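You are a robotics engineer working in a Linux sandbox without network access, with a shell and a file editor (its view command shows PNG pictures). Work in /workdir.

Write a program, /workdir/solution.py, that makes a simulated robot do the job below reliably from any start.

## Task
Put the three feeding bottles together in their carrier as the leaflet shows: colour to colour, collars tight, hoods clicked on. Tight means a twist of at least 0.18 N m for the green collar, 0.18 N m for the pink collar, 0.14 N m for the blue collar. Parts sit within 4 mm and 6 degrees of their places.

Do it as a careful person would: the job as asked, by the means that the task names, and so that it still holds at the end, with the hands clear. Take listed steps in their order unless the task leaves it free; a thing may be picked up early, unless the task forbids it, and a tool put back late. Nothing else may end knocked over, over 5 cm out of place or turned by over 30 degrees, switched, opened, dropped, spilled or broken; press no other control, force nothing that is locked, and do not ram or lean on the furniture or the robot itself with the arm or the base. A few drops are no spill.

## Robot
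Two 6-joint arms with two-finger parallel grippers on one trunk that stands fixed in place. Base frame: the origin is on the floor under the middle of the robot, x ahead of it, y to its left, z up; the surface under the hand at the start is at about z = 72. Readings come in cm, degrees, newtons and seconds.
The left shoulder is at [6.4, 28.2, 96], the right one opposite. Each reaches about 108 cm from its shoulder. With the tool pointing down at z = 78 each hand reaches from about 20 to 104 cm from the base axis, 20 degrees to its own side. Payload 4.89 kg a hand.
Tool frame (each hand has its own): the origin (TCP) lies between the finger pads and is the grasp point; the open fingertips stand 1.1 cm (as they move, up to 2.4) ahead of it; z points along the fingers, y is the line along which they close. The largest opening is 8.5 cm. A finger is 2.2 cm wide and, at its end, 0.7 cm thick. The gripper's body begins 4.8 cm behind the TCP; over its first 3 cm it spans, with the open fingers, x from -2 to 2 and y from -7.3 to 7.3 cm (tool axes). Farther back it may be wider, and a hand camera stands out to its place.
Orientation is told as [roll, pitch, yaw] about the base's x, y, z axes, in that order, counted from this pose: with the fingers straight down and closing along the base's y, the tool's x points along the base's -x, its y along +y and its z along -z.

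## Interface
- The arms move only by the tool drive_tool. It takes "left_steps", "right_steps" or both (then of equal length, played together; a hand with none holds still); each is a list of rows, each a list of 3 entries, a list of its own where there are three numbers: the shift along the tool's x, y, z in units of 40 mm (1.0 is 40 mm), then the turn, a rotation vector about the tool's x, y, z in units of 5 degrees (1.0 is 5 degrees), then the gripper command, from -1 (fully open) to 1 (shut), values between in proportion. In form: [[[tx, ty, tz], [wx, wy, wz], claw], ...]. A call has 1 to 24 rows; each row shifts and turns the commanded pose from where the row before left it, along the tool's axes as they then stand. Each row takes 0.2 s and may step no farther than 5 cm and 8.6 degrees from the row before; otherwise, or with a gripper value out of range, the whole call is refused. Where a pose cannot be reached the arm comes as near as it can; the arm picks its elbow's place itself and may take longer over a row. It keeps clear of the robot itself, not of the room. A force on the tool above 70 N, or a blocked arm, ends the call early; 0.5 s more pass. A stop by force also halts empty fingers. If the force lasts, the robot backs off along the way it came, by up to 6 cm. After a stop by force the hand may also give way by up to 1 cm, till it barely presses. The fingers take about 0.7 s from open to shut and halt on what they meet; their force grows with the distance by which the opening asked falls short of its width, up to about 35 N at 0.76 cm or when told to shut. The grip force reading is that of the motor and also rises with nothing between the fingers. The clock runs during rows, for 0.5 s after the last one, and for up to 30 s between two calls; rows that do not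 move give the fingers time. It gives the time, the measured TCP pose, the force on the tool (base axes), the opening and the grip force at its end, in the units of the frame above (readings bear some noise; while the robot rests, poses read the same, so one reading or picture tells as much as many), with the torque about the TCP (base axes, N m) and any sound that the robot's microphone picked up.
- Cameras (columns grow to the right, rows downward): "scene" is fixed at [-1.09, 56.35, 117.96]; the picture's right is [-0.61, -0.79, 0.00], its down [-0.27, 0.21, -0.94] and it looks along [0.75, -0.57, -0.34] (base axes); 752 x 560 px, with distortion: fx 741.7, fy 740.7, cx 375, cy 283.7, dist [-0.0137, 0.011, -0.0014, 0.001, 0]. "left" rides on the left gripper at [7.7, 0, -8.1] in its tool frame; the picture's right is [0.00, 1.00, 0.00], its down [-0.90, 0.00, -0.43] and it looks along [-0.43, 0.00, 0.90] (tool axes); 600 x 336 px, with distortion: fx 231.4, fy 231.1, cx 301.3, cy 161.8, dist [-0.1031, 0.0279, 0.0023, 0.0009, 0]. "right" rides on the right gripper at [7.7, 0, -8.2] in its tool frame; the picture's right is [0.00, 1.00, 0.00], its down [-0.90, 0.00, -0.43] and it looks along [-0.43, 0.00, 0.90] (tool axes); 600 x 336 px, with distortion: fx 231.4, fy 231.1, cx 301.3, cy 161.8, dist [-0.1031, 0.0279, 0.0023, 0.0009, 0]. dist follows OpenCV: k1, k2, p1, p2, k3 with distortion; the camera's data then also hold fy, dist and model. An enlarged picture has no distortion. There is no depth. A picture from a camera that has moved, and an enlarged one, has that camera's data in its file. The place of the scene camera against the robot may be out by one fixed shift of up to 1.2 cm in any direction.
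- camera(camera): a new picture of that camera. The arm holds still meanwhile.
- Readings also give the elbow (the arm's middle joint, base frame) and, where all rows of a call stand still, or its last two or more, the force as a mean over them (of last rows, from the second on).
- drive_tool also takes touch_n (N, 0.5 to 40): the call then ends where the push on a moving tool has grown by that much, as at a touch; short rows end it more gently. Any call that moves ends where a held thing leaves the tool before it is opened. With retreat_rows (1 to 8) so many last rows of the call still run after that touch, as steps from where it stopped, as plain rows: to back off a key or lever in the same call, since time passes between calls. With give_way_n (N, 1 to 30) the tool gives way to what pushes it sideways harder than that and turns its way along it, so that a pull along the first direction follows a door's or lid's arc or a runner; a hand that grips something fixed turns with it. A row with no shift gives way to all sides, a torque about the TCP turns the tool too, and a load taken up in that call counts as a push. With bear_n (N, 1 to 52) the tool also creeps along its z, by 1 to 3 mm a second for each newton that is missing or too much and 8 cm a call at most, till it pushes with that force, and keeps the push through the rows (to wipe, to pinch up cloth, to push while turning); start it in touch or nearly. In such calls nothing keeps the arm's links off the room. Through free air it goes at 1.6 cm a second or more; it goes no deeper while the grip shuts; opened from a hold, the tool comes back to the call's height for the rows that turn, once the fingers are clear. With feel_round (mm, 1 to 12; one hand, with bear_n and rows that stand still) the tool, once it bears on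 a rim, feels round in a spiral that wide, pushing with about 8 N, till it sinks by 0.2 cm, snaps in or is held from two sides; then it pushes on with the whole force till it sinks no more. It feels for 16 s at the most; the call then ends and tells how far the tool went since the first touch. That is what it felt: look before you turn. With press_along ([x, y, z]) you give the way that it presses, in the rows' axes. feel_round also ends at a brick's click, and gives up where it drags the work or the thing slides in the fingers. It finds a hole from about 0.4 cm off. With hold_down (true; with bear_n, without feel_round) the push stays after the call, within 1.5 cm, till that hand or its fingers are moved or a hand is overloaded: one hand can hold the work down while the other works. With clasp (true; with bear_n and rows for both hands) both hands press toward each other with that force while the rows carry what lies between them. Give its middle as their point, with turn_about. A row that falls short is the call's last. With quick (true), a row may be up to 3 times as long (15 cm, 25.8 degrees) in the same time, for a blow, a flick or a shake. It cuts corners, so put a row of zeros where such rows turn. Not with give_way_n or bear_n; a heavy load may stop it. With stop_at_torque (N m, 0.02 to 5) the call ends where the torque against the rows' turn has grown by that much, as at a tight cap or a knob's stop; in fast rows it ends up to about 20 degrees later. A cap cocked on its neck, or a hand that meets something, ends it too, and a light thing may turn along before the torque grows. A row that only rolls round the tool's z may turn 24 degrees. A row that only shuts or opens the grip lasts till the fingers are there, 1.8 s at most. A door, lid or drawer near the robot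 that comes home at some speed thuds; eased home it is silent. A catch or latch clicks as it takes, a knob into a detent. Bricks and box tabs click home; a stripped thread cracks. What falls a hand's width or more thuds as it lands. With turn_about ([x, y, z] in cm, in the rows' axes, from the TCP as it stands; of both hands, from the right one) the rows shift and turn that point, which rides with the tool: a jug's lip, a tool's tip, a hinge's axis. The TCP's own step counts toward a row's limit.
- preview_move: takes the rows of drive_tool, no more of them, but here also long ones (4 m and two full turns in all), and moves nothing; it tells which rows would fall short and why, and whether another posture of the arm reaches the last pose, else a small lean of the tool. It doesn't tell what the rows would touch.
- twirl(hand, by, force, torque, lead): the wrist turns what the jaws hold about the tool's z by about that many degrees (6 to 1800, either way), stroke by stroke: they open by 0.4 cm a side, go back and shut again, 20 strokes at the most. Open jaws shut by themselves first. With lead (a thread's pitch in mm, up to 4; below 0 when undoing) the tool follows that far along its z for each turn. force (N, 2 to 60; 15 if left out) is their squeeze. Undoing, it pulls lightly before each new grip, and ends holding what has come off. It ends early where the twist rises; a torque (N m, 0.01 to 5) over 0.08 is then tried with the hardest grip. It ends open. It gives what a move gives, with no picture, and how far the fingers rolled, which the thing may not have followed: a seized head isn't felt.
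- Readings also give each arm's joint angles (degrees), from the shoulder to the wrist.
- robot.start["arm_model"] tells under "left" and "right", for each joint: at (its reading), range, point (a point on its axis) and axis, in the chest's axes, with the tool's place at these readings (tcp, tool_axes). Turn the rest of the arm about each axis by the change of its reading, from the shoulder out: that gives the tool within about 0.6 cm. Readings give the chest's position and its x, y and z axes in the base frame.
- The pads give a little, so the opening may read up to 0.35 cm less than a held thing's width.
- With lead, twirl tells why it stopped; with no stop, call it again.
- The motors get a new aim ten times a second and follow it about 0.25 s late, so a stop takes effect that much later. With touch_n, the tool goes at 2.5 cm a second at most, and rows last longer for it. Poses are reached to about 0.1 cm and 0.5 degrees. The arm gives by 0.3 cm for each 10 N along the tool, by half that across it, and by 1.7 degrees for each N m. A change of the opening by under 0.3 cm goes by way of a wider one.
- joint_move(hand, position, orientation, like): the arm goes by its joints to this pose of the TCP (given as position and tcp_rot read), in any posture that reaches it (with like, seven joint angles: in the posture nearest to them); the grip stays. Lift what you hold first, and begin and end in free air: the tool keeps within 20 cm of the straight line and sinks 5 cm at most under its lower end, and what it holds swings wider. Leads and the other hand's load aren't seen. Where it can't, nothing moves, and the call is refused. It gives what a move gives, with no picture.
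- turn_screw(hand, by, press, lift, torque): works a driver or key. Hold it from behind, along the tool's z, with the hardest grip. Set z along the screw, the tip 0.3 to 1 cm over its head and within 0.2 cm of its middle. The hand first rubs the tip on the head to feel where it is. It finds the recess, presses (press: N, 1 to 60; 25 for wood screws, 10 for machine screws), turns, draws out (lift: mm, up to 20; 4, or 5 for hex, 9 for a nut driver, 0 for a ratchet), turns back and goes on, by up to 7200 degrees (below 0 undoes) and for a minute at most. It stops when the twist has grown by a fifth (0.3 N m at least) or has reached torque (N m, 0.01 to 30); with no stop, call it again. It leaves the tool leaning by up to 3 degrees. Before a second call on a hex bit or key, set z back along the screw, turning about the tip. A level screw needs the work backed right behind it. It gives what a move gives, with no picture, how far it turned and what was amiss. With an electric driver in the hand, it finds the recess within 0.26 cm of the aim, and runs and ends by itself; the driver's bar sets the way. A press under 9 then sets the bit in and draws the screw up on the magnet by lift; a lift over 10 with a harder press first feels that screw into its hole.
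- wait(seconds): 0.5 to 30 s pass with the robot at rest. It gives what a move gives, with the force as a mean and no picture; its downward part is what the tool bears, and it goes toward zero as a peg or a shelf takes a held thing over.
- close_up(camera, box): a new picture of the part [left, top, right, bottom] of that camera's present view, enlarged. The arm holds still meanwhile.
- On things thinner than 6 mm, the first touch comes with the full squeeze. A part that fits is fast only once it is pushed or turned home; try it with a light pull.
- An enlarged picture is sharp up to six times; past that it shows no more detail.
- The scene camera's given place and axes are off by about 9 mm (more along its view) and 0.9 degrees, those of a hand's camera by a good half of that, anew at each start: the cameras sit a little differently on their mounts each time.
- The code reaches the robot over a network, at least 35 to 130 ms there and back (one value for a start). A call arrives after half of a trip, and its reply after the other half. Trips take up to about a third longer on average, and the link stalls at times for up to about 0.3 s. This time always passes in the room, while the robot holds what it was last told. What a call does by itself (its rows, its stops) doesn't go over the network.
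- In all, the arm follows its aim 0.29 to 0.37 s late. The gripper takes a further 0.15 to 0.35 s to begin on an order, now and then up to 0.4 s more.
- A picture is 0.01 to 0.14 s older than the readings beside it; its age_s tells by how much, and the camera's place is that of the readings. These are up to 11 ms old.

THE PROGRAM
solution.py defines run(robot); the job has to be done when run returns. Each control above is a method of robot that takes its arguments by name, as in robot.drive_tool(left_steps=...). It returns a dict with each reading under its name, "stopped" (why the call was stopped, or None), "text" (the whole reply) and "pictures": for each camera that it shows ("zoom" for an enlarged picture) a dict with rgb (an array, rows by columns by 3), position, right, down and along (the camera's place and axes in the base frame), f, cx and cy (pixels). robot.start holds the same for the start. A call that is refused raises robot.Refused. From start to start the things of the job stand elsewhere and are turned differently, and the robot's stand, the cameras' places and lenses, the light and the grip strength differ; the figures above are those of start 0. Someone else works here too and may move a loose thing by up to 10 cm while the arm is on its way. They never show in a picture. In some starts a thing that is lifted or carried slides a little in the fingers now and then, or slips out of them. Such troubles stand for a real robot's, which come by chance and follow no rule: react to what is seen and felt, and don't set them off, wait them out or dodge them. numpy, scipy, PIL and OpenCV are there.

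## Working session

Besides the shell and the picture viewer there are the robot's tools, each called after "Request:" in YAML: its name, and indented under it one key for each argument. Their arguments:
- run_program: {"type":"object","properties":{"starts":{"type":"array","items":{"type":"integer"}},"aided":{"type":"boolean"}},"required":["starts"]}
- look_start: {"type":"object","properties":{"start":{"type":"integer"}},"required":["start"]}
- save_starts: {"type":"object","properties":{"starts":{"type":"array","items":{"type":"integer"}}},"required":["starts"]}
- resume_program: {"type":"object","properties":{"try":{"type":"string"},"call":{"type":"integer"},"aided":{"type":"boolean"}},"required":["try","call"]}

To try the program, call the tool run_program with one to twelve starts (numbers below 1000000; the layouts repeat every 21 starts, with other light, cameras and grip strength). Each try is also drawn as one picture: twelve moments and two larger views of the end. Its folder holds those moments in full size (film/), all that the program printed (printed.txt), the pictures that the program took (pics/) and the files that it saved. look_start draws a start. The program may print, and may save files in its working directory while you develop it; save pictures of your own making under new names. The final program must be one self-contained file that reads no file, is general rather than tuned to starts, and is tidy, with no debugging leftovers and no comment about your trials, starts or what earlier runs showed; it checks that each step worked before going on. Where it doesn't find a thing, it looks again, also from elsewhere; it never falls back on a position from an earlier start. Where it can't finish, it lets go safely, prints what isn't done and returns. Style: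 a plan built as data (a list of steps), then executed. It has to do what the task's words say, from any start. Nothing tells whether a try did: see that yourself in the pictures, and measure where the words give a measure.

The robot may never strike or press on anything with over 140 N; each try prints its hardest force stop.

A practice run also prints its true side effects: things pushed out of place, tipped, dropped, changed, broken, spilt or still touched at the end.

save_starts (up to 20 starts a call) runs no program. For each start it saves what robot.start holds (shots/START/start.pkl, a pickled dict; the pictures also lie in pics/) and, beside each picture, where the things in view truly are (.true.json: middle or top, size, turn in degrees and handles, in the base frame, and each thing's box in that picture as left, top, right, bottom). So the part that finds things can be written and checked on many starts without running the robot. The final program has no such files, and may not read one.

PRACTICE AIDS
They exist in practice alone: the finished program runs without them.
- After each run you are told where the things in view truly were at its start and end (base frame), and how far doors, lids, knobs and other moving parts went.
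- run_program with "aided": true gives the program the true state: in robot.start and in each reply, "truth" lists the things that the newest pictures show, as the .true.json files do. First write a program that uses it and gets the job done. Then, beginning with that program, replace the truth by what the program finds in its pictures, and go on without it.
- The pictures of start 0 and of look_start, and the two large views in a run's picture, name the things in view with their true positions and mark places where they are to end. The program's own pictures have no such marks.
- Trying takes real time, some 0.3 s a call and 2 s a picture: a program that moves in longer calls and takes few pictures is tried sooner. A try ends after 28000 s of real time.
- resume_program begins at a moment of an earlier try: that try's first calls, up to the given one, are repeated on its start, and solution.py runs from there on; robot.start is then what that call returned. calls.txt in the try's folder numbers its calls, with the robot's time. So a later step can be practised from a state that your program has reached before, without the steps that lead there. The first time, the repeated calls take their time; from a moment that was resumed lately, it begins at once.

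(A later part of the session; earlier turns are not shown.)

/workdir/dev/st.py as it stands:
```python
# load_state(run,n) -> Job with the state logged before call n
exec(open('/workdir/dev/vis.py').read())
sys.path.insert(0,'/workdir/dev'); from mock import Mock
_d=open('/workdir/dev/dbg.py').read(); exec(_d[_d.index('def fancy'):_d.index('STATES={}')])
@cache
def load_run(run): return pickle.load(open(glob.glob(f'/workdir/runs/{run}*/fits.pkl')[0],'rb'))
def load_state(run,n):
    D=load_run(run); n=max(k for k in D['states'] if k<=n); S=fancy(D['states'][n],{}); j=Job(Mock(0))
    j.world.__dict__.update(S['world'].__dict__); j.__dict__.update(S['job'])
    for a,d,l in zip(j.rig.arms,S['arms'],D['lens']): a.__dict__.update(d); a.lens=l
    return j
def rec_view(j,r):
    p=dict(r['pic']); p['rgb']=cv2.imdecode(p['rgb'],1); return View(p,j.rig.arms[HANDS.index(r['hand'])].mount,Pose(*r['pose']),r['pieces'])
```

View /tmp/m1.png

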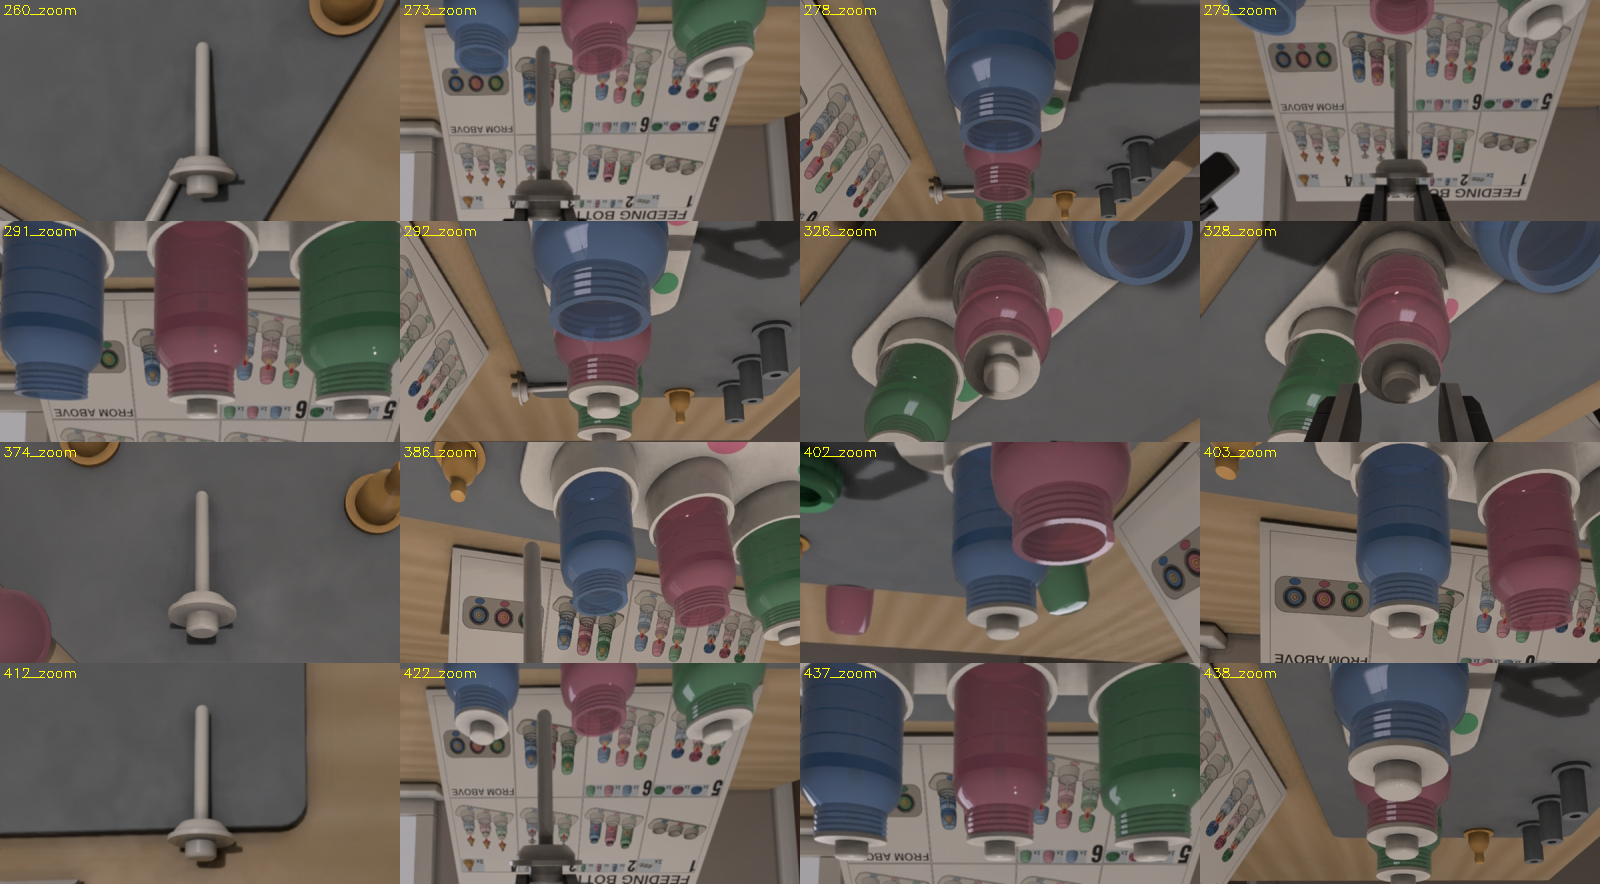

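```bash
cd /workdir; wc -l src/*.py; cat src/i_job.py
```

```text
  105 src/a_head.py
  244 src/b_shapes.py
  202 src/c_view.py
  133 src/d_body.py
  210 src/e_rig.py
  107 src/f_find.py
  135 src/g_detect.py
  272 src/h_plan.py
  465 src/i_job.py
   55 src/j_run.py
 1928 total
# ---------------------------------------------------------------- the job

@dataclass(frozen=True)
class Seat:
    """Where a kind of part goes: what it is centred on, how high its foot ends over the cup's floor, how far
    over that it first meets anything, the push in newtons that takes it home, and the sound that it then makes."""
    on: str
    height: float
    entry: float
    push: float
    sound: str = ""


SEATS = {"bottle": Seat("cup", 0.0, 3.2, 8), "tube": Seat("bottle", 3.7, 1.0, 5), "teat": Seat("tube", 11.45, 0.9, 6),
         "collar": Seat("bottle", 10.7, 1.1, 8), "hood": Seat("collar", 11.3, 0.9, 25, "snap")}
OWN_COLOURS = {"tube": "white", "teat": "amber"}
TIGHT = {"green": 0.18, "pink": 0.18, "blue": 0.14}
TWIST_MARGIN = 0.22
# A collar goes down by PITCH a turn, and takes between these many degrees to be tight.
PITCH, LEAST_TURN, MOST_TURN = 0.3, 500, 1200

# Places for the cameras as (eye, target, yaw). They are given from the middle cup and for the left hand.
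OVER_TABLE = [((-22, 40, 38), (-8, 36, 0), 0), ((3, 42, 36), (0, 36, 0), 0),
              ((3, 14, 38), (-2, 14, 0), 0), ((-22, 12, 38), (-8, 14, 0), 0)]
NEAR_CARRIER = [((-3, 12, 25), (-3, 0, 0), -90), ((-22, 0, 24), (-2, 0, 0), 0),
                ((-4, 0, 26), (-3, 0, 0), 0), ((-6, -9, 25), (-2, 0, 0), 70)]
ELSEWHERE = [(0, 0, 0), (8, -9, -4), (-5, 9, -2), (4, 16, 2)]


def colour_of(kind, place):
    return OWN_COLOURS.get(kind, place)


class Job:
    """The steps of the job. Each checks its own result and raises Trouble if that is not as it should be."""

    def __init__(self, robot):
        self.world = World()
        self.rig = Rig(robot, self.world)
        self.fast, self.turned = set(), Counter()
        self.surveyed = self.just_surveyed = self.cleared = False
        self.blocked, self.tried, self.insertions = None, [], 0

    # ------------------------------------------------------------ looking

    def tour(self, arm, places, offset=(0, 0, 0)):
        """Takes the camera to each of the places in turn."""
        mirror = np.array([1, SIDE[arm.name], 1])
        for eye, target, yaw in places:
            origin = self.world.carrier.pose.at
            self.rig.view_from(arm, origin + np.add(eye, offset) * mirror, origin + target * mirror, yaw * mirror[1])
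            yield

    def seek_carrier(self):
        """Looks for the carrier from high over the table, with one camera and from one place after another."""
        world, rig = self.world, self.rig
        world.carrier, world.fixed = None, [block("unknown", (25, -80, world.table), (115, 80, 99))]
        for (x, y), arm in product(((52, 4), (66, -6), (40, 20), (75, 25)), rig.arms):
            eye = np.array([x, y * SIDE[arm.name], 115.0])
            rig.view_from(arm, eye, eye + [12, 0, -42], 0)
            world.carrier = find_carrier([rig.look(arm)], world.table)
            if world.carrier:
                return
        raise Trouble("the carrier is not to be seen")

    def calibrate(self):
        """Measures the carrier and the cameras' mounts together. Gives the whole pictures taken on the way."""
        world, rig = self.world, self.rig
        behind = world.carrier.pose.at[0] + 18
        world.fixed = [block("unknown", (20, -70, world.table), (100, 70, 83)),
                       block("unknown", (behind, -70, world.table), (behind + 20, 70, 98.5))]
        views, zooms = [], []
        for arm in rig.arms:
            for i, _ in enumerate(self.tour(arm, OVER_TABLE + NEAR_CARRIER)):
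                views.append(rig.look(arm))
                zooms += [rig.look(arm, (dot.foot + 2 * cup.middle) / 3, 5)
                          for dot, cup in zip(world.carrier.dots, world.carrier.cups.values()) if i > 1]
        mounts = [arm.mount for arm in rig.arms]
        carrier, score = fit_carrier(world.carrier, zooms, (2, 1.2, 0.7, 0.4, 0.25, 0.2), mounts=mounts, table=world.table)
        if score < 0.35:
            for arm in rig.arms:
                arm.mount = Mount()
            raise Trouble("the cameras could not be calibrated on the carrier")
        for view in views:
            view.update()
        world.carrier, world.table = carrier, carrier.pose.at[2] - Carrier.RISE
        return views

    def set_up(self):
        """Finds the carrier, calibrates the cameras on it and finds everything else."""
        world = self.world
        self.seek_carrier()
        views = self.calibrate()
        world.board = find_board(views, world.carrier)
        world.fixed = [world.board, *find_pegs(views, world.board), find_leaflet(views, world.carrier)]
        self.find_parts([view for view in views if view.eye[2] > world.table + 32])
        self.surveyed = not self.missing()

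    def seat(self, kind, place):
        return Part(kind, colour_of(kind, place), self.world.carrier.cups[place].foot + SEATS[kind].height * UP)

    def missing(self):
        """The kinds and colours of the parts that are neither in their places, nor held, nor known to lie about."""
        wanted = Counter((kind, colour_of(kind, place)) for kind, place in product(SEATS, COLOURS))
        known = [*self.world.loose, *self.world.mounted.values(), *(arm.load for arm in self.rig.arms if arm.load)]
        return list((wanted - Counter((part.kind, part.colour) for part in known)).elements())

    def find_parts(self, views):
        """Finds the loose parts. A part on top of a stack becomes one of them if it shows somewhere else."""
        world = self.world
        world.loose = []
        tops = {(part.kind, place): part for place in COLOURS for part in world.stack(place)[1:][-1:]}
        doubtful = {key: part for key, part in tops.items()
                    if key not in self.fast and not evident(part, views, world.things())}
        world.mounted = {key: part for key, part in world.mounted.items() if key not in doubtful}
        seats = [self.seat(kind, place) for place in COLOURS for kind in [*SEATS][len(world.stack(place)) - 1:][:1]]
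        world.loose = detect(self.missing(), views, world, seats)
        for key, part in doubtful.items():
            world.loose = [other for other in world.loose if other.name != part.name or apart(other.middle, part.middle) > 1]
            if (part.kind, part.colour) in self.missing():
                world.mounted[key] = part

    def survey(self):
        """Finds the carrier and the loose parts anew, looking from elsewhere while any is missing."""
        world = self.world
        for offset in ELSEWHERE:
            views = [self.rig.look(arm) for arm in self.rig.arms for _ in self.tour(arm, OVER_TABLE, offset)]
            old = world.carrier
            new, score = fit_carrier(old, views, (1.5, 0.8, 0.4), world.mounted.values())
            if score < 0.35:
                new = fit_carrier(find_carrier(views, world.table) or old, views, (1.5, 0.8, 0.4))[0]
            world.carrier = new
            world.mounted = {key: new.pose.carried(old.pose.relative(part)) for key, part in world.mounted.items()}
            self.find_parts(views)
            if not self.missing():
                break
        self.surveyed = self.just_surveyed = True

    def check_around(self, arm, point, radius):
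        """Makes sure that no loose part near the point has been moved."""
        near = [part for part in self.world.loose if apart(part.middle[:2], point[:2]) < radius]
        if near and not self.just_surveyed:
            view, things = self.rig.look(arm), self.world.things()
            for part in near:
                if Edges(part, view, 0.5, neighbours(part, things)).share > 0.7 and filled(part, [view], things) < 0.12:
                    raise Changed(f"the {part.name} has been moved")

    def sight_loose(self, part, views):
        """Measures a loose part afresh."""
        world = self.world
        seen = fit_loose(part, views, world, world.things(), (1.0, 0.5, 0.25), lean=6)
        world.loose[world.loose.index(part)] = seen
        if not evident(seen, views[-1:], world.things()):
            raise Changed(f"the {part.name} is not where it was")
        return seen

    def sight_standing(self, part, views):
        """Measures afresh where a cup, or a part in its place, stands."""
        seen = fit(part, views, (0.8, 0.4, 0.2), self.world.things(), 0, lambda each: [(UP, each.foot, part.foot[2], 0.002)])
        if seen.score < 0.25 or apart(seen.foot, part.foot) > 0.6 and not self.just_surveyed:
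            raise Changed(f"the {part.name} in the carrier is not where it was")
        return seen

    def sight_load(self, arm):
        """Measures, with both cameras, how the part sits between the fingers. Tells by how much that has changed."""
        side = arm.pose.axes[:, 1]
        guess = replace(arm.pose.carried(arm.load), pinch=side * np.sqrt(max(1 - arm.gap / arm.grip.width, 0)))
        views = [self.rig.look(each, guess.middle, guess.size + 1, at_load=True) for each in self.rig.arms]

        def centred(part):
            return [(side, part.at(height), side @ arm.pose.at, 0.01) for height in (arm.grip.low, arm.grip.high)]

        fits = [fit(guess, views, reaches, self.world.things(), lean, centred)
                for reaches, lean in (((0.5, 0.3, 0.15), 4), ((2.0, 1.0, 0.5, 0.3, 0.15), 15))]
        seen = max(fits, key=lambda part: part.score)
        if seen.score < 0.25:
            raise Trouble(f"the {guess.name} cannot be made out between the fingers")
        arm.load = arm.pose.relative(replace(seen, pinch=arm.load.pinch))
        return max(apart(seen.at(height), guess.at(height)) for height in (0, seen.solid.height))

    def inspect(self, seat):
        """Measures, with both cameras, a part that should be on its seat."""
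        views = [self.rig.look(arm, seat.middle, seat.size + 1) for arm in self.rig.arms]
        return fit(seat, views, (1.0, 0.5, 0.25), self.world.things(), lean=5)

    # ------------------------------------------------------------ handling

    def close_on(self, grasp, way_out):
        """Takes the open fingers the last of the way, feeling for anything in it, and shuts them."""
        arm = grasp.arm
        arm.way_out = way_out
        if self.rig.shift(arm, grasp.pose, step=0.5, touch_n=6):
            raise Changed(f"the fingers met something at the {grasp.part.name}")
        self.rig.settle(arm, grasp.pose)
        self.shut(grasp)

    def shut(self, grasp):
        self.rig.drive(grasp.arm, [grasp.grip.tight])
        if not grasp.grip.agrees(grasp.arm.gap):
            raise Changed(f"the fingers missed the {grasp.part.name}")

    def let_go(self, arm):
        """Opens the fingers and draws them back."""
        arm.load = None
        self.rig.drive(arm, [arm.grip.wide])
        self.rig.shift(arm, arm.aim.backed(arm.way_out), step=1.0, rest=2)
        arm.way_out = 0.0

    def take(self, grasp):
        """Picks up a part, which is measured twice on the way to it."""
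        rig, arm, views = self.rig, grasp.arm, []
        self.tried.append(grasp)
        arm.grip = grasp.grip
        rig.travel(arm, grasp.pose.backed(grasp.depth + HOVER), grasp.grip.wide)
        self.check_around(arm, grasp.part.middle, 20)
        for _ in range(2):
            views.append(rig.look(arm, grasp.part.middle, grasp.part.size + 1))
            before, grasp = grasp, replace(grasp, part=self.sight_loose(grasp.part, views))
            if apart(grasp.pose.at, before.pose.at) > 0.7 or grasp.cost(self.world) == np.inf:
                raise Trouble(f"the {grasp.part.name} needs another grasp")
            arm.aim = arm.pose
            if rig.shift(arm, grasp.pose.backed(grasp.depth), rest=2):
                raise Changed(f"the {arm.name} hand met something")
        self.just_surveyed = False
        self.close_on(grasp, grasp.depth)
        self.world.loose.remove(grasp.part)
        arm.load, self.insertions = grasp.pose.relative(grasp.part), 0
        rig.shift(arm, arm.aim.shifted(LIFT * UP), step=0.8)
        arm.way_out = 0.0

    def set_aside(self, arm):
        """Puts the load down on a free spot."""
        world, rig = self.world, self.rig
        goals = (plan_seating(world, arm, arm.grip, arm.load, spot)[1] for spot in free_spots(world, arm.load))
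        goal = next(filter(None, goals), None)
        if goal is None:
            raise Changed(f"there is no place to put the {arm.load.name} down")
        rig.travel(arm, goal.shifted(LIFT * UP))
        rig.shift(arm, goal.shifted(-0.8 * UP), step=0.3, touch_n=3)
        world.loose.append(arm.pose.carried(arm.load))
        arm.way_out, self.surveyed = depth(arm.load) + 3, False
        self.let_go(arm)

    def empty_hands(self):
        for arm in self.rig.arms:
            if arm.load:
                self.set_aside(arm)

    def make_room(self, point):
        """Moves the loose part next to the point to a free spot."""
        near = [part for part in self.world.loose if apart(part.middle[:2], point[:2]) < 20]
        for part in sorted(near, key=lambda part: apart(part.middle[:2], point[:2])):
            if grasp := plan_grasp(self.world, self.rig.arms, [part], list(free_spots(self.world, part)), self.tried):
                self.take(grasp)
                return self.set_aside(grasp.arm)

    def gets_hemmed_in(self, part):
        """Whether the part will be hard to get at once all that may go in before it stands in the carrier."""
        if min(apart(part.middle[:2], cup.foot[:2]) for cup in self.world.carrier.cups.values()) > 14:
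            return False
        kinds, place = [*SEATS][:[*SEATS].index(part.kind) + 1], part.colour if part.colour in COLOURS else COLOURS[1]
        later = copy(self.world)
        later.loose = [part]
        later.mounted = {key: self.seat(*key) for key in product(kinds, COLOURS) if key != (part.kind, place)}
        grasp = plan_grasp(later, self.rig.arms, [part], [self.seat(part.kind, place)])
        return grasp is None or grasp.cost(later) > 1

    def lower(self, arm, goal, seat):
        """Lowers the load until it bears, and feels for the way in if that is too soon. Tells whether it is home."""
        rig, rule, earlier = self.rig, SEATS[seat.kind], len(self.rig.heard)

        def home():
            if rule.sound:
                return rule.sound in rig.heard[earlier:]
            return arm.pose.carried(arm.load).foot[2] < seat.foot[2] + arm.grip.drop + 0.3

        entry = goal.shifted((rule.entry + arm.grip.drop + 0.6) * UP)
        if rig.shift(arm, entry, step=0.5, touch_n=5):
            return False
        rig.settle(arm, entry)
        rig.shift(arm, goal.shifted(-(0.4 + rule.push / 25) * UP), step=0.2, touch_n=rule.push)
        if not home():
            rig.feel_in(arm, 1.4 * rule.push)
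        return home()

    def insert(self, arm, seat, place):
        """Puts the load on the seat, which is first measured afresh, as is the load."""
        world, rig = self.world, self.rig
        self.insertions += 1
        goal = plan_seating(world, arm, arm.grip, arm.load, seat)[1]
        if goal is None or self.insertions > 3:
            self.set_aside(arm)
            raise Trouble(f"the {seat.name} does not go in as it was held")
        base = world.mounted.get((SEATS[seat.kind].on, place), world.carrier.cups[place])
        top = max(part.at(part.solid.height)[2] for part in world.stack(place))
        over = (top + 1.0 - seat.foot[2]) * UP
        rig.travel(arm, plan_lookout(rig, arm, goal.shifted(over + UP), base))
        views = [rig.look(arm, base.middle, base.size + 1)]
        rig.shift(arm, goal.shifted(over + UP))
        poses = [goal, goal.shifted(over + UP), goal.backed(depth(arm.load) + 3)]
        watch = plan_watch(rig, arm, poses, np.r_[seat.foot[:2], top + 1.5])
        if watch is None:
            raise Trouble(f"there is no place to watch the {seat.name} from")
        rig.travel(rig.other(arm), watch, OPEN, alone=False)
        views.append(rig.look(rig.other(arm), base.middle, base.size + 1))
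        seat.foot[:2] = self.sight_standing(base, views).foot[:2]
        for _ in range(3):
            change = self.sight_load(arm)
            goal = seating(goal, arm.load, seat)
            rig.shift(arm, goal.shifted(over))
            if change < 0.3:
                break
        rig.settle(arm, goal.shifted(over), 0.15)
        self.just_surveyed = False
        if not self.lower(arm, goal, seat):
            rig.shift(arm, goal.shifted(over), step=1.0)
            raise Trouble(f"the {seat.name} stopped short of its place")
        arm.way_out = depth(arm.load) + 3
        world.mounted[seat.kind, place] = seat
        self.let_go(arm)

    def stroke(self, turner, start, angle, torque):
        """Turns the collar clockwise by the angle at most. Tells by how much, and whether the torque was reached."""
        def turned(degrees):
            return start.turned(turn(UP, -degrees), start.at).shifted(-degrees / 360 * PITCH * UP)

        poses = [turned(degrees) for degrees in np.linspace(0, angle, angle // 6 + 1)[1:]]
        if self.rig.drive(turner, poses, stop_at_torque=0.13):
            done = bearing(start.axes[:, 0] @ turn(UP, bearing(turner.pose.axes[:, 0])))
            for degrees in np.arange(done, angle + 2, 2):
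                self.rig.drive(turner, [turned(degrees)] * 4)
                if turner.moment[2] >= torque:
                    return degrees, True
        return angle, False

    def screw_down(self, twist, angle, place):
        """Turns the collar, stroke by stroke, until it is tight. If it binds early, it is eased back once."""
        rig, turner, start, eased = self.rig, twist.arm, twist.pose, False
        for _ in range(MOST_TURN // angle):
            degrees, bound = self.stroke(turner, start, angle, TIGHT[place] + TWIST_MARGIN)
            if bound and (eased or self.turned[place] > LEAST_TURN):
                return True
            if bound:
                eased = True
                rig.shift(turner, start)
            else:
                self.turned[place] += degrees
                rig.drive(turner, [TWIST.wide - 0.3, *glide(turner.name, turner.aim, start), start])
                rig.settle(turner, start, 0.15)
                self.shut(twist)
        return False

    # ------------------------------------------------------------ the steps

    def clear_space(self):
        """Moves away, while they can still be reached, the parts that the bottles would hem in."""
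        self.empty_hands()
        for part in list(filter(self.gets_hemmed_in, self.world.loose)):
            self.make_room(part.middle)
        self.cleared, self.tried = True, []

    def put(self, kind, place):
        world, seat = self.world, self.seat(kind, place)
        if not self.holder(kind, place):
            self.empty_hands()
            in_place = [part for part in world.loose if part.distance(seat.surface()).min() < 0.3]
            parts = [part for part in in_place or world.loose if part.name == seat.name]
            if not in_place + parts:
                raise Changed(f"the {seat.name} is not to be found")
            grasp = plan_grasp(world, self.rig.arms, parts, [seat], self.tried)
            if grasp is None:
                raise Blocked(f"there is no way to bring the {seat.name} to its place", (in_place + parts)[0].middle)
            self.take(grasp)
        arm = self.holder(kind, place)
        self.insert(arm, seat, place)
        if SEATS[kind].sound:
            self.fast.add((kind, place))
        else:
            seen = self.inspect(seat)
            if seen.score < 0.2 or apart(seen.middle, seat.middle) > 0.45 or seen.tilt > 7:
                del world.mounted[kind, place]
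                raise Changed(f"the {seat.name} is not in its place")
        self.tried = []
        self.rig.park(self.rig.other(arm))

    def tighten(self, kind, place):
        world, rig = self.world, self.rig
        self.empty_hands()
        plan = plan_tightening(rig, world.mounted["bottle", place], world.mounted[kind, place], self.tried)
        if plan is None:
            raise Blocked(f"there is no way to hold the {place} bottle", world.mounted[kind, place].middle)
        hold, twist, angle = plan
        holder, turner = hold.arm, twist.arm
        holder.grip, turner.grip = HOLD, TWIST
        self.tried.append(hold)
        rig.travel(holder, hold.pose.backed(hold.depth + 2), HOLD.wide - 0.3)
        self.check_around(holder, hold.pose.backed(10).at, 25)
        hold = replace(hold, part=self.sight_standing(hold.part, [rig.look(holder, hold.part.middle, 7)]))
        rig.settle(holder, hold.pose.backed(hold.depth), 0.1)
        self.close_on(hold, hold.depth + 2)
        rig.travel(turner, twist.pose.backed(7), TWIST.wide, alone=False)
        twist = replace(twist, part=self.sight_standing(twist.part, [rig.look(turner, twist.part.middle, 4)]))
        rig.settle(turner, twist.pose.backed(4), 0.1)
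        self.just_surveyed = False
        self.close_on(twist, 10.0)
        tight = self.screw_down(twist, angle, place)
        torque = turner.moment[2]
        self.let_go(turner)
        self.let_go(holder)
        if not tight:
            del world.mounted[kind, place], self.turned[place]
            raise Changed(f"the {place} collar does not take the thread")
        seat = world.mounted[kind, place] = twist.part.moved(shift=-2 * PITCH * UP)
        if self.turned[place] <= LEAST_TURN and self.inspect(seat).middle[2] > seat.middle[2] + PITCH:
            world.mounted[kind, place] = twist.part
            raise Trouble(f"the {place} collar binds before it is down")
        print(f"The {place} collar is tight at {torque:.2f} N m.")
        self.fast.add((kind, place))
        self.tried = []
        rig.park(holder)

    # ------------------------------------------------------------ between the steps

    def has(self, step):
        if step.action is Job.clear_space:
            return self.cleared
        return step.part in (self.fast if step.action is Job.tighten else self.world.mounted)

    def holder(self, kind, place):
        """The arm that holds the part for that place, or None."""
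        return next((arm for arm in self.rig.arms if arm.load and arm.load.name == self.seat(kind, place).name), None)

    def note(self, trouble):
        """Notes what a trouble calls for before the next step."""
        for arm in self.rig.arms:
            arm.aim = arm.pose
        self.surveyed &= not isinstance(trouble, Changed)
        self.blocked = trouble.point if isinstance(trouble, Blocked) else None

    def get_clear(self):
        """Takes the hands off whatever a step that failed has left them at."""
        for arm in sorted(self.rig.arms, key=lambda arm: -arm.pose.at[2]):
            if arm.way_out and not arm.load:
                self.let_go(arm)
            if self.world.room(arm.hull(arm.pose)) < 0.3:
                self.rig.shift(arm, arm.aim.shifted(2 * LIFT * UP), step=0.5, touch_n=15)

    def get_ready(self):
        """Gets the hands clear, finds what is not known, and makes room where there was none."""
        if self.world.board is None:
            self.set_up()
        self.get_clear()
        if self.blocked is not None:
            point, self.blocked = self.blocked, None
            self.make_room(point)
        if not self.surveyed:
            self.survey()

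    def clear_off(self):
        self.get_clear()
        self.empty_hands()
        for arm in self.rig.arms:
            self.rig.park(arm)
```

```bash
cd /workdir; cat src/j_run.py; ls dev
```

```text
# ---------------------------------------------------------------- the plan

@dataclass(frozen=True)
class Step:
    """The stages follow the leaflet's order; within a stage the order is free. part is a kind of part and
    the colour of its place."""
    stage: int
    action: callable
    part: tuple = ()

    def __str__(self):
        return self.action.__name__.replace("_", " ") + (" the {} at the {} mark".format(*self.part) if self.part else "")


STAGES = [(Job.put, "bottle"),
          (Job.put, "tube"),
          (Job.put, "teat"),
          (Job.put, "collar"),
          (Job.tighten, "collar"),
          (Job.put, "hood")]
PLAN = [Step(0, Job.clear_space),
        *(Step(stage, action, (kind, place)) for stage, (action, kind) in enumerate(STAGES, 1) for place in COLOURS)]
TRIES = 8


def execute(job, plan, troubles):
    """Works through the plan until it is done or a step keeps failing."""
    failures = Counter()
    while not all(map(job.has, plan)) and max(failures.values(), default=0) < TRIES:
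        step = "get ready"
        try:
            job.get_ready()
            step = min((step for step in plan if not job.has(step)),
                       key=lambda step: (step.stage, not (step.part and job.holder(*step.part)), failures[step] // 2))
            step.action(job, *step.part)
        except troubles as trouble:
            print(f"Trying to {step}: {trouble}.")
            failures[step] += 1
            job.note(trouble)


def run(robot):
    job, troubles = Job(robot), (Trouble, robot.Refused)
    execute(job, PLAN, troubles)
    for _ in range(3):
        try:
            job.clear_off()
            break
        except troubles as trouble:
            print(f"Trying to get the hands clear: {trouble}.")
            job.note(trouble)
    left = [str(step) for step in PLAN if not job.has(step)]
    print("Not done: " + "; ".join(left) if left else "All three bottles are put together.")
    if "crack" in job.rig.heard:
        print("Something was heard to crack.")
c1.py
c10.py
c11.py
c2.py
c3.py
c4.py
c5.py
c6.py
c7.py
c8.py
c9.py
d1.py
d2.py
dbg.py
e1.py
e10.py
e2.py
e3.py
e4.py
e5.py
e6.py
e7.py
e8.py
e9.py
ed.py
final_ctx6.py
fv.py
gen.py
h1.py
h2.py
h3.py
lay.py
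lay.txt
lg.sh
lib0.py
ls.sh
m_a0.png
m_a1.png
m_b0.png
m_b1.png
m_c0.png
m_c1.png
m_c2.png
mk.sh
mkworld.py
mkworld2.py
mock.py
mont.py
mount0.pkl
mounts.pkl
mt.py
o.png
o_1.png
o_6.png
o_8.png
p1.py
rect.py
rect2.py
sim.py
src_ctx6a
src_ctx6b
src_ctx6c
st.py
stress.sh
t1.py
t2.py
t3.py
t4.py
t5.py
vis.py
worlds
```

```bash
cd /workdir; cat src/b_shapes.py | sed -n 1,130p; cat src/c_view.py
```

```text
# ---------------------------------------------------------------- shapes

class Solid:
    """A solid of revolution, given by its half section (radius, height), drawn anticlockwise."""
    CELL, MARGIN = 0.025, 1.5

    def __init__(self, section, creases=()):
        self.section = np.array(section, float)
        self.creases = creases
        self.radius, self.height = self.section.max(axis=0)
        self.sides = np.roll(self.section, -1, axis=0) - self.section
        self.normals = unit(self.sides[:, ::-1] * [1, -1])
        size = np.ceil([(self.height + 2 * self.MARGIN) / self.CELL, (self.radius + self.MARGIN) / self.CELL])
        inside = np.zeros(size.astype(int), np.uint8)
        corners = np.round((self.section + [0, self.MARGIN]) / self.CELL * 16).astype(np.int32)
        cv2.fillPoly(inside, [corners], 1, shift=4)
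        self.field = self.CELL * (ndimage.distance_transform_edt(1 - inside) - ndimage.distance_transform_edt(inside))
        self.outlines = {}

    def distance(self, r, z):
        """Signed distance from the surface."""
        rows, columns = self.field.shape
        i, j = (z + self.MARGIN) / self.CELL + 0.5, r / self.CELL + 0.5
        i_in, j_in = np.clip(i, 0, rows - 1), np.minimum(j, columns - 1)
        return self.field[i_in.astype(int), j_in.astype(int)] + self.CELL * np.hypot(i - i_in, j - j_in)

    def outline(self, eye_r, eye_z):
        """The edges seen from (eye_r, 0, eye_z): points, tangents, surface normals, and whether
        each lies against the background."""
        step = 0.01 * np.hypot(eye_r, eye_z)
        key = (round(np.degrees(np.arctan2(eye_r, eye_z))), round(np.log(step) * 30))
        if key not in self.outlines:
            self.outlines[key] = self._trace(np.array([eye_r, 0.0, eye_z]))
        return self.outlines[key]

    def _trace(self, eye, spacing=0.3):
        def lift(rz, t):
            return np.stack(np.broadcast_arrays(rz[..., 0] * np.cos(t), rz[..., 0] * np.sin(t), rz[..., 1]), -1)

        found = []
        for i, (corner, side, normal) in enumerate(zip(self.section, self.sides, self.normals)):
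            before = self.normals[i - 1]
            if corner[0] > 0:
                t = np.linspace(0, 2 * np.pi, int(2 * np.pi * corner[0] / spacing) + 4, endpoint=False)
                points = lift(corner, t)
                faces = [np.sum(lift(n, t) * (eye - points), -1) > 0 for n in (before, normal)]
                convex = before[0] * normal[1] - before[1] * normal[0] > 0
                keep = (faces[0] ^ faces[1]) & convex | faces[0] & faces[1] & (i in self.creases)
                tangents = np.stack([-np.sin(t), np.cos(t), 0 * t], -1)
                found.append((points[keep], tangents[keep], lift(unit(before + normal), t)[keep]))
            if normal[0] > 0.05 and eye[0] > 1e-3:
                count = max(1, round(np.linalg.norm(side) / spacing))
                rz = corner + side * (np.arange(count)[:, None] + 0.5) / count
                cosine = (rz[:, 0] - normal[1] * (eye[2] - rz[:, 1]) / normal[0]) / eye[0]
                rz, t = rz[np.abs(cosine) < 1], np.arccos(cosine[np.abs(cosine) < 1])
                found += [(lift(rz, s), lift(unit(side), s), lift(normal, s)) for s in (t, -t)]
        points, tangents, normals = (np.concatenate(column) for column in zip(*found))
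        rays = unit(eye - points)
        normals = unit(np.cross(rays, tangents) * np.sum(np.cross(rays, tangents) * normals, -1, keepdims=True))
        steps = np.arange(0.15, np.hypot(self.height, 2 * self.radius), 0.1)[:, None, None]

        def meets(path):
            return (self.distance(np.hypot(path[..., 0], path[..., 1]), path[..., 2]) < 0).any(axis=0)

        outside = points + 0.06 * normals
        seen = ~meets(outside + steps * rays)
        free = ~meets(outside - (steps - 0.15) * rays)
        return points[seen], tangents[seen], normals[seen], free[seen]


SOLIDS = {
    "bottle": Solid([(0, 0), (2.4, 0), (2.6, 0.2), (2.6, 8.6), (2.3, 9.2), (1.8, 9.7), (1.82, 11.2), (1.47, 11.2),
                     (1.47, 3.3), (0, 3.3)], creases=(6, 7)),
    "tube": Solid([(0, 0), (0.34, 0), (0.34, 6.8), (1.02, 6.8), (1.3, 7.2), (1.3, 7.5), (1.8, 7.5), (1.8, 7.8),
                   (0.85, 7.8), (0.85, 8.55), (0.7, 8.7), (0, 8.7)], creases=(6, 7, 8, 10)),
    "teat": Solid([(0, 1.2), (0.85, 1.2), (0.85, 0), (1.8, 0), (1.8, 0.3), (1.26, 0.3), (1.26, 1.27), (1.08, 1.92),
                   (0.66, 2.35), (0.5, 2.9), (0.58, 3.5), (0.45, 4.0), (0, 4.0)], creases=(2, 4)),
    "collar": Solid([(1.95, 0), (2.52, 0), (2.52, 1.2), (2.2, 1.2), (2.2, 1.85), (2.08, 2.0), (1.35, 2.0), (1.35, 1.6),
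                     (1.9, 1.6)], creases=(0, 6)),
    "hood": Solid([(2.28, 0), (2.54, 0), (2.52, 1.0), (2.3, 3.7), (1.85, 4.75), (1.5, 5.0), (0, 5.0), (0, 4.7),
                   (1.7, 4.6), (2.1, 3.6)]),
    "cup": Solid([(0, 0), (3.13, 0), (3.13, 3.2), (2.88, 3.2), (2.68, 3.0), (2.68, 0.05), (0, 0.05)], creases=(2, 4)),
    "peg": Solid([(0, 0), (1.7, 0), (1.7, 0.4), (1.1, 0.4), (1.1, 4.5), (0.42, 4.5), (0.42, 0.1), (0, 0.1)], creases=(4, 5)),
}

# Weights on log red, green and blue that make a thing of each colour stand out from its surroundings.
TINTS = {"green": (-0.8, 1.3, -0.5), "pink": (0.7, -1.4, 0.7), "blue": (-0.9, 0.0, 0.9), "amber": (0.8, 0.0, -0.8),
         "slate": (-0.9, 0.0, 0.8), "paper": (-0.7, 0.0, 1.0)}


@dataclass(eq=False)
class Part:
    """A solid with the middle of its foot at foot and its axis pointing from foot to head. The fingers
    may press it narrower along pinch, by the square of that vector's length."""
    kind: str
    colour: str
    foot: np.ndarray
    axis: np.ndarray = field(default_factory=UP.copy)
    score: float = 0.0
    pinch: np.ndarray = field(default_factory=lambda: np.zeros(3))

    @property
    def solid(self):
        return SOLIDS[self.kind]

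    @property
    def middle(self):
        return self.at(self.solid.height / 2)

    @property
    def size(self):
        return np.hypot(self.solid.radius, self.solid.height / 2)

    @property
    def tilt(self):
        return angle_between(self.axis, UP)

    @property
    def name(self):
        return f"{self.colour} {self.kind}"

    def at(self, height):
        return self.foot + height * self.axis

    def moved(self, rotation=np.eye(3), shift=0.0):
        return replace(self, foot=rotation @ self.foot + shift, axis=rotation @ self.axis)

    def distance(self, points):
        offset = points - self.foot
        z = offset @ self.axis
# ---------------------------------------------------------------- pictures

SPOKES = unit([spoke for spoke in product((-1, 0, 1), repeat=3) if any(spoke)])


class Mount:
    """How a hand camera really sits, against its nominal place (a shift and a turn in its own axes),
    and the log colour in which it shows the grey board."""

    def __init__(self):
        self.shift, self.turn, self.grey = np.zeros(3), np.zeros(3), np.zeros(3)


class View:
    """A hand camera's picture, taken with the tool at that pose. pieces are the sets of balls, such as
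    the fingers, that are in its way."""

    def __init__(self, picture, mount, tool, pieces=()):
        self.rgb, self.mount, self.tool, self.pieces = picture["rgb"], mount, tool, pieces
        self.f = np.array([picture["f"], picture.get("fy", picture["f"])], float)
        self.centre = np.array([picture["cx"], picture["cy"]], float) - 0.5
        self.dist = np.array(picture.get("dist", np.zeros(5)), float)
        self.size = np.array(self.rgb.shape[1::-1])
        self.levels, self.masks = [np.log(self.rgb.astype(np.float32) + 12)], {}
        self.update()

    def update(self):
        """Takes up the mount's present calibration."""
        self.eye = self.tool.place(CAMERA.at + CAMERA.axes @ self.mount.shift)
        self.axes = self.tool.axes @ CAMERA.axes @ Rotation.from_rotvec(self.mount.turn).as_matrix()
        self.cover = None

    def project(self, points):
        local = (points - self.eye) @ self.axes
        x, y = np.clip(np.moveaxis(local[..., :2] / np.maximum(local[..., 2:], 0.5), -1, 0), -4, 4)
        k1, k2, p1, p2, k3 = self.dist
        r2 = x * x + y * y
        gain = 1 + r2 * (k1 + r2 * (k2 + r2 * k3))
        bent = np.stack([x * gain + 2 * p1 * x * y + p2 * (r2 + 2 * x * x),
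                         y * gain + p1 * (r2 + 2 * y * y) + 2 * p2 * x * y], -1)
        return np.where(((local[..., 2] > 0.5) & (r2 < 4))[..., None], bent * self.f + self.centre, -1e3)

    def pixel_size(self, point):
        return max((point - self.eye) @ self.axes[:, 2], 1.0) / self.f[0]

    def locate(self, points):
        """The rows and columns of the points, and which of them are in the picture and not behind the gripper."""
        if self.cover is None:
            self.cover = np.full(self.rgb.shape[:2], np.inf, np.float32)
            for piece in self.pieces:
                rim = (piece[:, None, :3] + (piece[:, None, 3:] + 0.05) * SPOKES).reshape(-1, 3)
                np.minimum(self.cover, ((rim - self.eye) @ self.axes[:, 2]).min(), out=self.cover, where=self.area(rim))
        pixels = self.project(points)
        inside = np.all((pixels > 2) & (pixels < self.size - 3), axis=-1)
        u, v = np.moveaxis(np.where(inside[..., None], pixels + 0.5, 0).astype(int), -1, 0)
        return v, u, inside & ((points - self.eye) @ self.axes[:, 2] < self.cover[v, u])

    def area(self, points):
        """The pixels within the outline of the points."""
        pixels, mask = self.project(points), np.zeros(self.rgb.shape[:2], np.uint8)
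        pixels = pixels[pixels[:, 0] != -1e3]
        if len(pixels) > 2:
            cv2.fillConvexPoly(mask, cv2.convexHull(pixels.astype(np.int32)), 1)
        return mask > 0

    def shows(self, points):
        return self.locate(points)[2]

    def coloured(self, colour):
        """How much each pixel looks like that colour, from 0 to 1, and where that tells anything:
        wide white areas, such as the floor, do not."""
        if colour not in self.masks:
            red, green, blue = np.moveaxis(cv2.GaussianBlur(self.levels[0], None, 0.6) - self.mount.grey, -1, 0)
            warm, greenish, light = red - blue, green - (red + blue) / 2, (red + green + blue) / 3
            ramps = {"green": [(greenish, 0.12, 0.22)], "pink": [(greenish, -0.1, -0.2)], "blue": [(warm, -0.14, -0.28)],
                     "amber": [(warm, 0.54, 0.68), (greenish, -0.05, 0.02)],
                     "white": [(warm, 0.02, 0.06), (warm, 0.28, 0.18), (np.abs(greenish), 0.08, 0.04), (light, -0.45, 0.1)]}
            mask = np.prod([np.clip((x - none) / (full - none), 0, 1) for x, none, full in ramps[colour]], axis=0)
            telling = np.ones(mask.shape, bool)
            if colour == "white":
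                width = int(5 * self.f[0] / max(self.eye[2] - 78, 10))
                wide = cv2.morphologyEx(np.uint8(mask > 0.15), cv2.MORPH_CLOSE, np.ones((3, 3)))
                wide = cv2.morphologyEx(wide, cv2.MORPH_OPEN, np.ones((width, width)))
                telling = cv2.dilate(wide, np.ones((width // 4 + 1,) * 2)) == 0
            self.masks[colour] = mask, telling
        return self.masks[colour]

    def sample(self, points, grain=0.0):
        """Log colours where the points (rows, columns, 3) fall, smoothed to about grain pixels."""
        level = int(np.clip(np.log2(max(grain, 1)), 0, 4))
        while len(self.levels) <= level:
            self.levels.append(cv2.pyrDown(self.levels[-1]))
        pixels = (self.project(points) / 2 ** level).astype(np.float32)
        return cv2.remap(self.levels[level], pixels, None, cv2.INTER_LINEAR, borderMode=cv2.BORDER_REPLICATE)


class Edges:
    """A part's predicted edges in one picture, with how much the picture looks like that edge at
    each offset along their normals."""
    STEPS = 24

    def __init__(self, part, view, reach, others=()):
        points, normals, free = part.outline(view.eye)
        seen = view.shows(points) & view.shows(points + 0.15 * normals)
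        self.share = seen.mean() if len(seen) else 0.0
        for other in others:
            if seen.any():
                seen[seen] = ~other.hides(points[seen], view.eye)
        self.points, self.normals, self.free, self.view = points[seen], normals[seen], free[seen], view
        self.count = int(seen.sum())
        if not self.count:
            return
        pixel = view.pixel_size(self.points.mean(axis=0))
        self.step = max(reach / self.STEPS, pixel / 2)
        self.blur = max(2 * self.step, pixel, 0.025)
        offsets = self.step * np.arange(-self.STEPS, self.STEPS + 1)
        colours = view.sample(self.points[:, None] + offsets[:, None] * self.normals[:, None], self.blur / pixel)
        sigma = self.blur / self.step
        fall = -ndimage.gaussian_filter1d(colours, sigma, axis=1, order=1, mode="nearest") * sigma * 3.0
        plain = np.hypot(0.7 * fall.mean(-1), 1.5 * fall.std(-1))
        signed = fall @ np.array(TINTS.get(part.colour, (0, 0, 0)), np.float32)
        weight = np.where(self.free, 0.15, 1.0)[:, None] if part.kind != "dot" else 0.0
        self.strength = weight * plain + (1 - weight) * signed if part.colour in TINTS else plain
        self.likeness = np.tanh(self.strength / 0.2) * np.where(self.free, 1.0, 0.5)[:, None]

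    def nearest(self, expected, spread):
        """The offset of the likeliest edge about each expected offset, and its weight."""
        s = self.strength
        index = np.arange(1, s.shape[1] - 1)
        peak = (s[:, 1:-1] >= s[:, :-2]) & (s[:, 1:-1] > s[:, 2:])
        miss = ((index - self.STEPS) * self.step - expected[:, None]) / max(spread, 1.5 * self.step)
        merit = np.where(peak, np.maximum(self.likeness[:, 1:-1], 0), 0) * np.exp(-0.5 * miss ** 2)
        best, rows = merit.argmax(axis=1) + 1, np.arange(len(s))
        a, b, c = s[rows, best - 1], s[rows, best], s[rows, best + 1]
        vertex = np.clip(0.5 * (a - c) / np.minimum(a - 2 * b + c, -1e-9), -0.5, 0.5)
        return (best + vertex - self.STEPS) * self.step, merit.max(axis=1)


def best_change(edges, slopes, spread, stiffness, pull=0.0, search=True, widths=(2.0, 1.5, 1.0, 1.0)):
    """The change of the unknowns that lays the edges on the pictures. slopes tells how each edge
    point's offset depends on them; spread is how far each may be off; stiffness and pull state a
    quadratic prior. Returns the change and the mean likeness reached."""
    slope = np.concatenate(slopes)
    step = np.concatenate([np.full(e.count, e.step) for e in edges])
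    likeness = np.concatenate([e.likeness for e in edges])
    rows = np.arange(len(slope))

    def merit(changes, use=rows):
        index = np.rint(changes @ slope[use].T / step[use]).astype(int) + Edges.STEPS
        return likeness[use, np.clip(index, 0, 2 * Edges.STEPS)].mean(axis=-1)

    change = np.zeros(slope.shape[1])
    if search:
        random, use = np.random.default_rng(0), rows[::1 + len(rows) // 500]
        shape = np.linalg.cholesky(np.linalg.inv(np.diag(1 / np.square(spread)) + stiffness))
        change = shape @ shape.T @ (pull + change)
        for scale in (1.0, 0.6, 0.35, 0.2):
            trials = change + scale * np.r_[np.zeros((1, len(change))), random.normal(size=(300, len(change)))] @ shape.T
            cost = 0.5 * np.sum(trials @ stiffness * trials, axis=1) - trials @ (pull + 0 * change)
            change = trials[np.argmax(merit(trials, use) - 0.003 * cost)]
    for width in widths:
        found = [e.nearest(s @ change, width * e.blur) for e, s in zip(edges, slopes)]
        offset, weight = (np.concatenate(column) for column in zip(*found))
        weight = weight / np.concatenate([np.full(e.count, 2 * e.blur) for e in edges]) ** 2
        normal = slope.T @ (weight[:, None] * slope) + stiffness + np.diag(0.1 / np.square(spread))
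        change = np.linalg.solve(normal, slope.T @ (weight * offset) + pull)
    return change, float(merit(change))


def neighbours(part, things):
    """The things that may hide some of the part."""
    return [thing for thing in things
            if isinstance(thing, Part) and thing is not part and apart(thing.middle, part.middle) < 20]


def fit(part, views, reaches, things=(), lean=10.0, prior=None):
    """The part moved so that its edges lie on those in the views, searching as far as each of the
    reaches in turn. lean is how many degrees its axis may be off (with 0 it is kept); prior(part)
    gives further (direction, point, distance, tolerance) conditions on where points of it lie."""
    others = neighbours(part, things)
    for stage, reach in enumerate(reaches):
        edges = [e for e in (Edges(part, view, reach, others) for view in views) if e.count > 8]
        if not edges:
            return replace(part, score=0.0)
        middle, turns = part.middle, np.array(across(part.axis)).T

        def slope(points, normals):
            return np.c_[normals, np.cross(points - middle, normals) @ turns]

        stiffness, pull = np.diag([0, 0, 0, 1e10, 1e10]) * (lean == 0), np.zeros(5)
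        for direction, point, distance, tolerance in prior(part) if prior else ():
            row = slope(point[None], direction[None])[0]
            stiffness += np.outer(row, row) / tolerance ** 2
            pull += row * (distance - point @ direction) / tolerance ** 2
        spread = np.array([0.4 * reach] * 3 + [np.radians(lean + 0.1) * reach / reaches[0]] * 2)
        change, score = best_change(edges, [slope(e.points, e.normals) for e in edges], spread, stiffness, pull,
                                    search=stage == 0 or reach > 0.3)
        axis = Rotation.from_rotvec(turns @ change[3:]).apply(part.axis)
        part = replace(part, foot=middle + change[:3] - axis * part.solid.height / 2, axis=axis, score=score)
    return part
```

```bash
cd /workdir; cat runs/026_start1027/pics/291_zoom.json; echo; cat dev/vis.py | head -60; cat dev/c11.py; for s in 20 1026 1021 1022 1023 1017 1010; do echo == $s; cat runs/026_start$s/printed.txt; done
```

```text
{"position": [42.29, 7.06, 87.27], "right": [0.006, 1.0, -0.0086], "down": [0.0585, 0.0082, 0.9983], "along": [0.9983, -0.0065, -0.0584], "f": 452.6, "cx": 288.1, "cy": 311.5, "age_s": 0.047}
import glob,pickle,json,sys,time
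for f in sorted(glob.glob('/workdir/src/*.py')): exec(compile(open(f).read(),f,'exec'))
def draw(view,parts,scale=1,others=False,gain=0.8):
    im=(255*(view.rgb[...,::-1]/255.)**gain).astype(np.uint8)
    im=cv2.resize(im,None,fx=scale,fy=scale,interpolation=cv2.INTER_CUBIC)
    for p in parts:
        X,n,free=p.outline(view.eye); ok=view.shows(X)
        for (u,v),f,o in zip(view.project(X),free,ok):
            if o: cv2.circle(im,(int(((u+.5)*scale-.5)*16),int(((v+.5)*scale-.5)*16)),16,(0,0,255) if f else (0,255,255),-1,cv2.LINE_AA,4)
    return im
def tile(ims,cols,out='/workdir/dev/o.png'):
    H=max(i.shape[0] for i in ims); W=max(i.shape[1] for i in ims)
    ims=[np.pad(i,((0,H-i.shape[0]),(0,W-i.shape[1]),(0,0))) for i in ims]
    ims+=[ims[0]*0]*(-len(ims)%cols)
    cv2.imwrite(out,np.vstack([np.hstack(ims[k:k+cols]) for k in range(0,len(ims),cols)]))
np.set_printoptions(precision=3,suppress=True,linewidth=170)
def truth_parts(T):
    out=[]
    for t in T:
        n=t['name']; k={'bottle':'bottle','tube':'tube','teat':'teat','collar':'collar','hood':'hood'}.get(n.split()[-1])
        if not k: continue
        c={'tube':'white','teat':'amber'}.get(k,n.split()[0])
        p=Part(k,c,np.array(t['centre'])-[0,0,SOLIDS[k].height/2]); p.t=t
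        if t['tilt']==0: p.foot[2]=t['foot_top_z'][0]
        out.append(p)
    return out
def load_survey(s):
    f=sorted(glob.glob(f'/workdir/runs/01[1-3]_start{s}/survey.pkl'))[-1]; D=pickle.load(open(f,'rb')); M={h:Mount() for h in HANDS}; V=[]
    st=pickle.load(open(f'/workdir/shots/{s}/start.pkl','rb')); off={h:st['pictures'][h]['position']-Arm(h,st).pose.place(CAMERA.at) for h in HANDS}
    for d in D['data']:
        p=dict(d['pic']); p['rgb']=cv2.imdecode(p['rgb'],1); P=Pose(*d['pose']).shifted(-off[d['hand']]); v=View(p,M[d['hand']],P,[placed(P,q) for q in gripper(8.5)[:-4]]); v.tag=d['tag']; v.hand=d['hand']; V.append(v)
    T={(t['name'],tuple(np.round(t['centre']))):t for t in D['truth']}
    for f in glob.glob(f'/workdir/shots/{s}/pics/*.true.json'):
        for t in json.load(open(f))['things']: T[(t['name'],tuple(np.round(t['centre'])))]=t
    return V,M,list(T.values())
SV=(0,1,2,3,5,6,7,9,13,16)
def load_cal(s):
    V,M,T=load_survey(s); m,at,ax=pickle.load(open('/workdir/dev/mounts.pkl','rb'))[s]
    for h in HANDS: M[h].shift,M[h].turn=m[h]
    for v in V: v.update()
    return V,Carrier(Pose(at,ax),COLOURS),T
def load_world(s):
    V,c,T=load_cal(s); W=[v for v in V if v.tag[-1]!='z']; w=World(); w.carrier=c; w.table=c.pose.at[2]-1.6
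    w.board=find_board(W,c); w.fixed+=[w.board]+find_pegs(W,w.board)
    f=f'/tmp/leaf{s}.pkl'
    try: at,ax=pickle.load(open(f,'rb'))
    except: l=find_leaflet(W,c); at,ax=l.pose.at,l.pose.axes; pickle.dump((at,ax),open(f,'wb'))
    w.fixed.append(Slab('leaflet','paper',Pose(at,ax),np.array([29.7,42,17.])))
    return V,W,w,T
WANT=[(k,c) for k in('bottle','collar','hood') for c in COLOURS]+[('teat','amber'),('tube','white')]*3
def match(p,T):
    n=p.kind if p.kind in('teat','tube') else p.colour
    C=[t for t in T if n in t['name'] and t['name'].split()[-1]==p.kind]
    return min(C,key=lambda t:apart(np.array(t['centre']),p.middle))
# re-run find_parts on recorded set-up / survey views
exec(open('/workdir/dev/st.py').read())
for arg in sys.argv[1:]:
    run,n=arg.split(':'); n=int(n); D=load_run(run); first=min(D['states'])
    nxt=first if n==0 else min(k for k in D['states'] if k>n); j=load_state(run,nxt); j.fast=set(); old=list(j.world.loose); nm=len(j.world.mounted)
    R=[r for r in D['all'] if n<r['n']<=nxt and not r['zoom']]
    V=[rec_view(j,r) for r in R]; V=[v for v in V if v.eye[2]>j.world.table+32][-8:] if n==0 else V[:8]
    if n==0: V=[rec_view(j,r) for r in R[-16:]]; V=[v for v in V if v.eye[2]>j.world.table+32]
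    tops=[j.world.stack(c)[-1] for c in COLOURS]
    ev=[(p.kind,round(float(filled(p,V,j.world.things())),2),round(fit(p,V,(0.2,),j.world.things(),lean=0).score,2)) for p in tops if p.kind!='cup']
    t=time.time(); j.find_parts(V)
    d=[min([apart(p.middle,q.middle)+apart(p.axis,q.axis) for q in j.world.loose if q.name==p.name] or [99]) for p in old]
    print(arg,len(V),'found',len(j.world.loose),'of',len(old),'mounted',len(j.world.mounted),nm,'maxd',round(max(d),2),'minsc',round(min(p.score for p in j.world.loose),2),'missing',j.missing(),ev,f'{time.time()-t:.0f}s',flush=True)
    if max(d)>1:
        for p,e in zip(old,d):
            if e>1: print('  old',p.name,p.middle,round(p.tilt),round(p.score,2),'new',[(q.middle.round(1),round(q.tilt),round(q.score,2)) for q in j.world.loose if q.name==p.name])
        tile([draw(v,j.world.loose,1) for v in V],2,f'/workdir/dev/o_{run[-1]}.png')
== 20
Trying to put the bottle at the green mark: there is no way to bring the green bottle to its place.
Trying to put the tube at the blue mark: the amber teat has been moved.
The green collar is tight at 0.40 N m.
The pink collar is tight at 0.52 N m.
The blue collar is tight at 0.36 N m.
All three bottles are put together.
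== 1026
Trying to clear space: the white tube needs another grasp.
The green collar is tight at 0.45 N m.
Trying to tighten the collar at the pink mark: the pink bottle in the carrier is not where it was.
The pink collar is tight at 0.48 N m.
The blue collar is tight at 0.50 N m.
All three bottles are put together.
== 1021
Trying to put the teat at the pink mark: the amber teat needs another grasp.
The green collar is tight at 0.41 N m.
The pink collar is tight at 0.48 N m.
The blue collar is tight at 0.36 N m.
All three bottles are put together.
== 1022
The green collar is tight at 0.51 N m.
The pink collar is tight at 0.50 N m.
The blue collar is tight at 0.43 N m.
All three bottles are put together.
== 1023
Trying to put the tube at the blue mark: there is no way to bring the white tube to its place.
The green collar is tight at 0.41 N m.
The pink collar is tight at 0.47 N m.
The blue collar is tight at 0.39 N m.
All three bottles are put together.
== 1017
Trying to put the bottle at the pink mark: there is no way to bring the pink bottle to its place.
The green collar is tight at 0.49 N m.
The pink collar is tight at 0.41 N m.
The blue collar is tight at 0.36 N m.
All three bottles are put together.
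== 1010
The green collar is tight at 0.42 N m.
The pink collar is tight at 0.43 N m.
The blue collar is tight at 0.39 N m.
All three bottles are put together.
```

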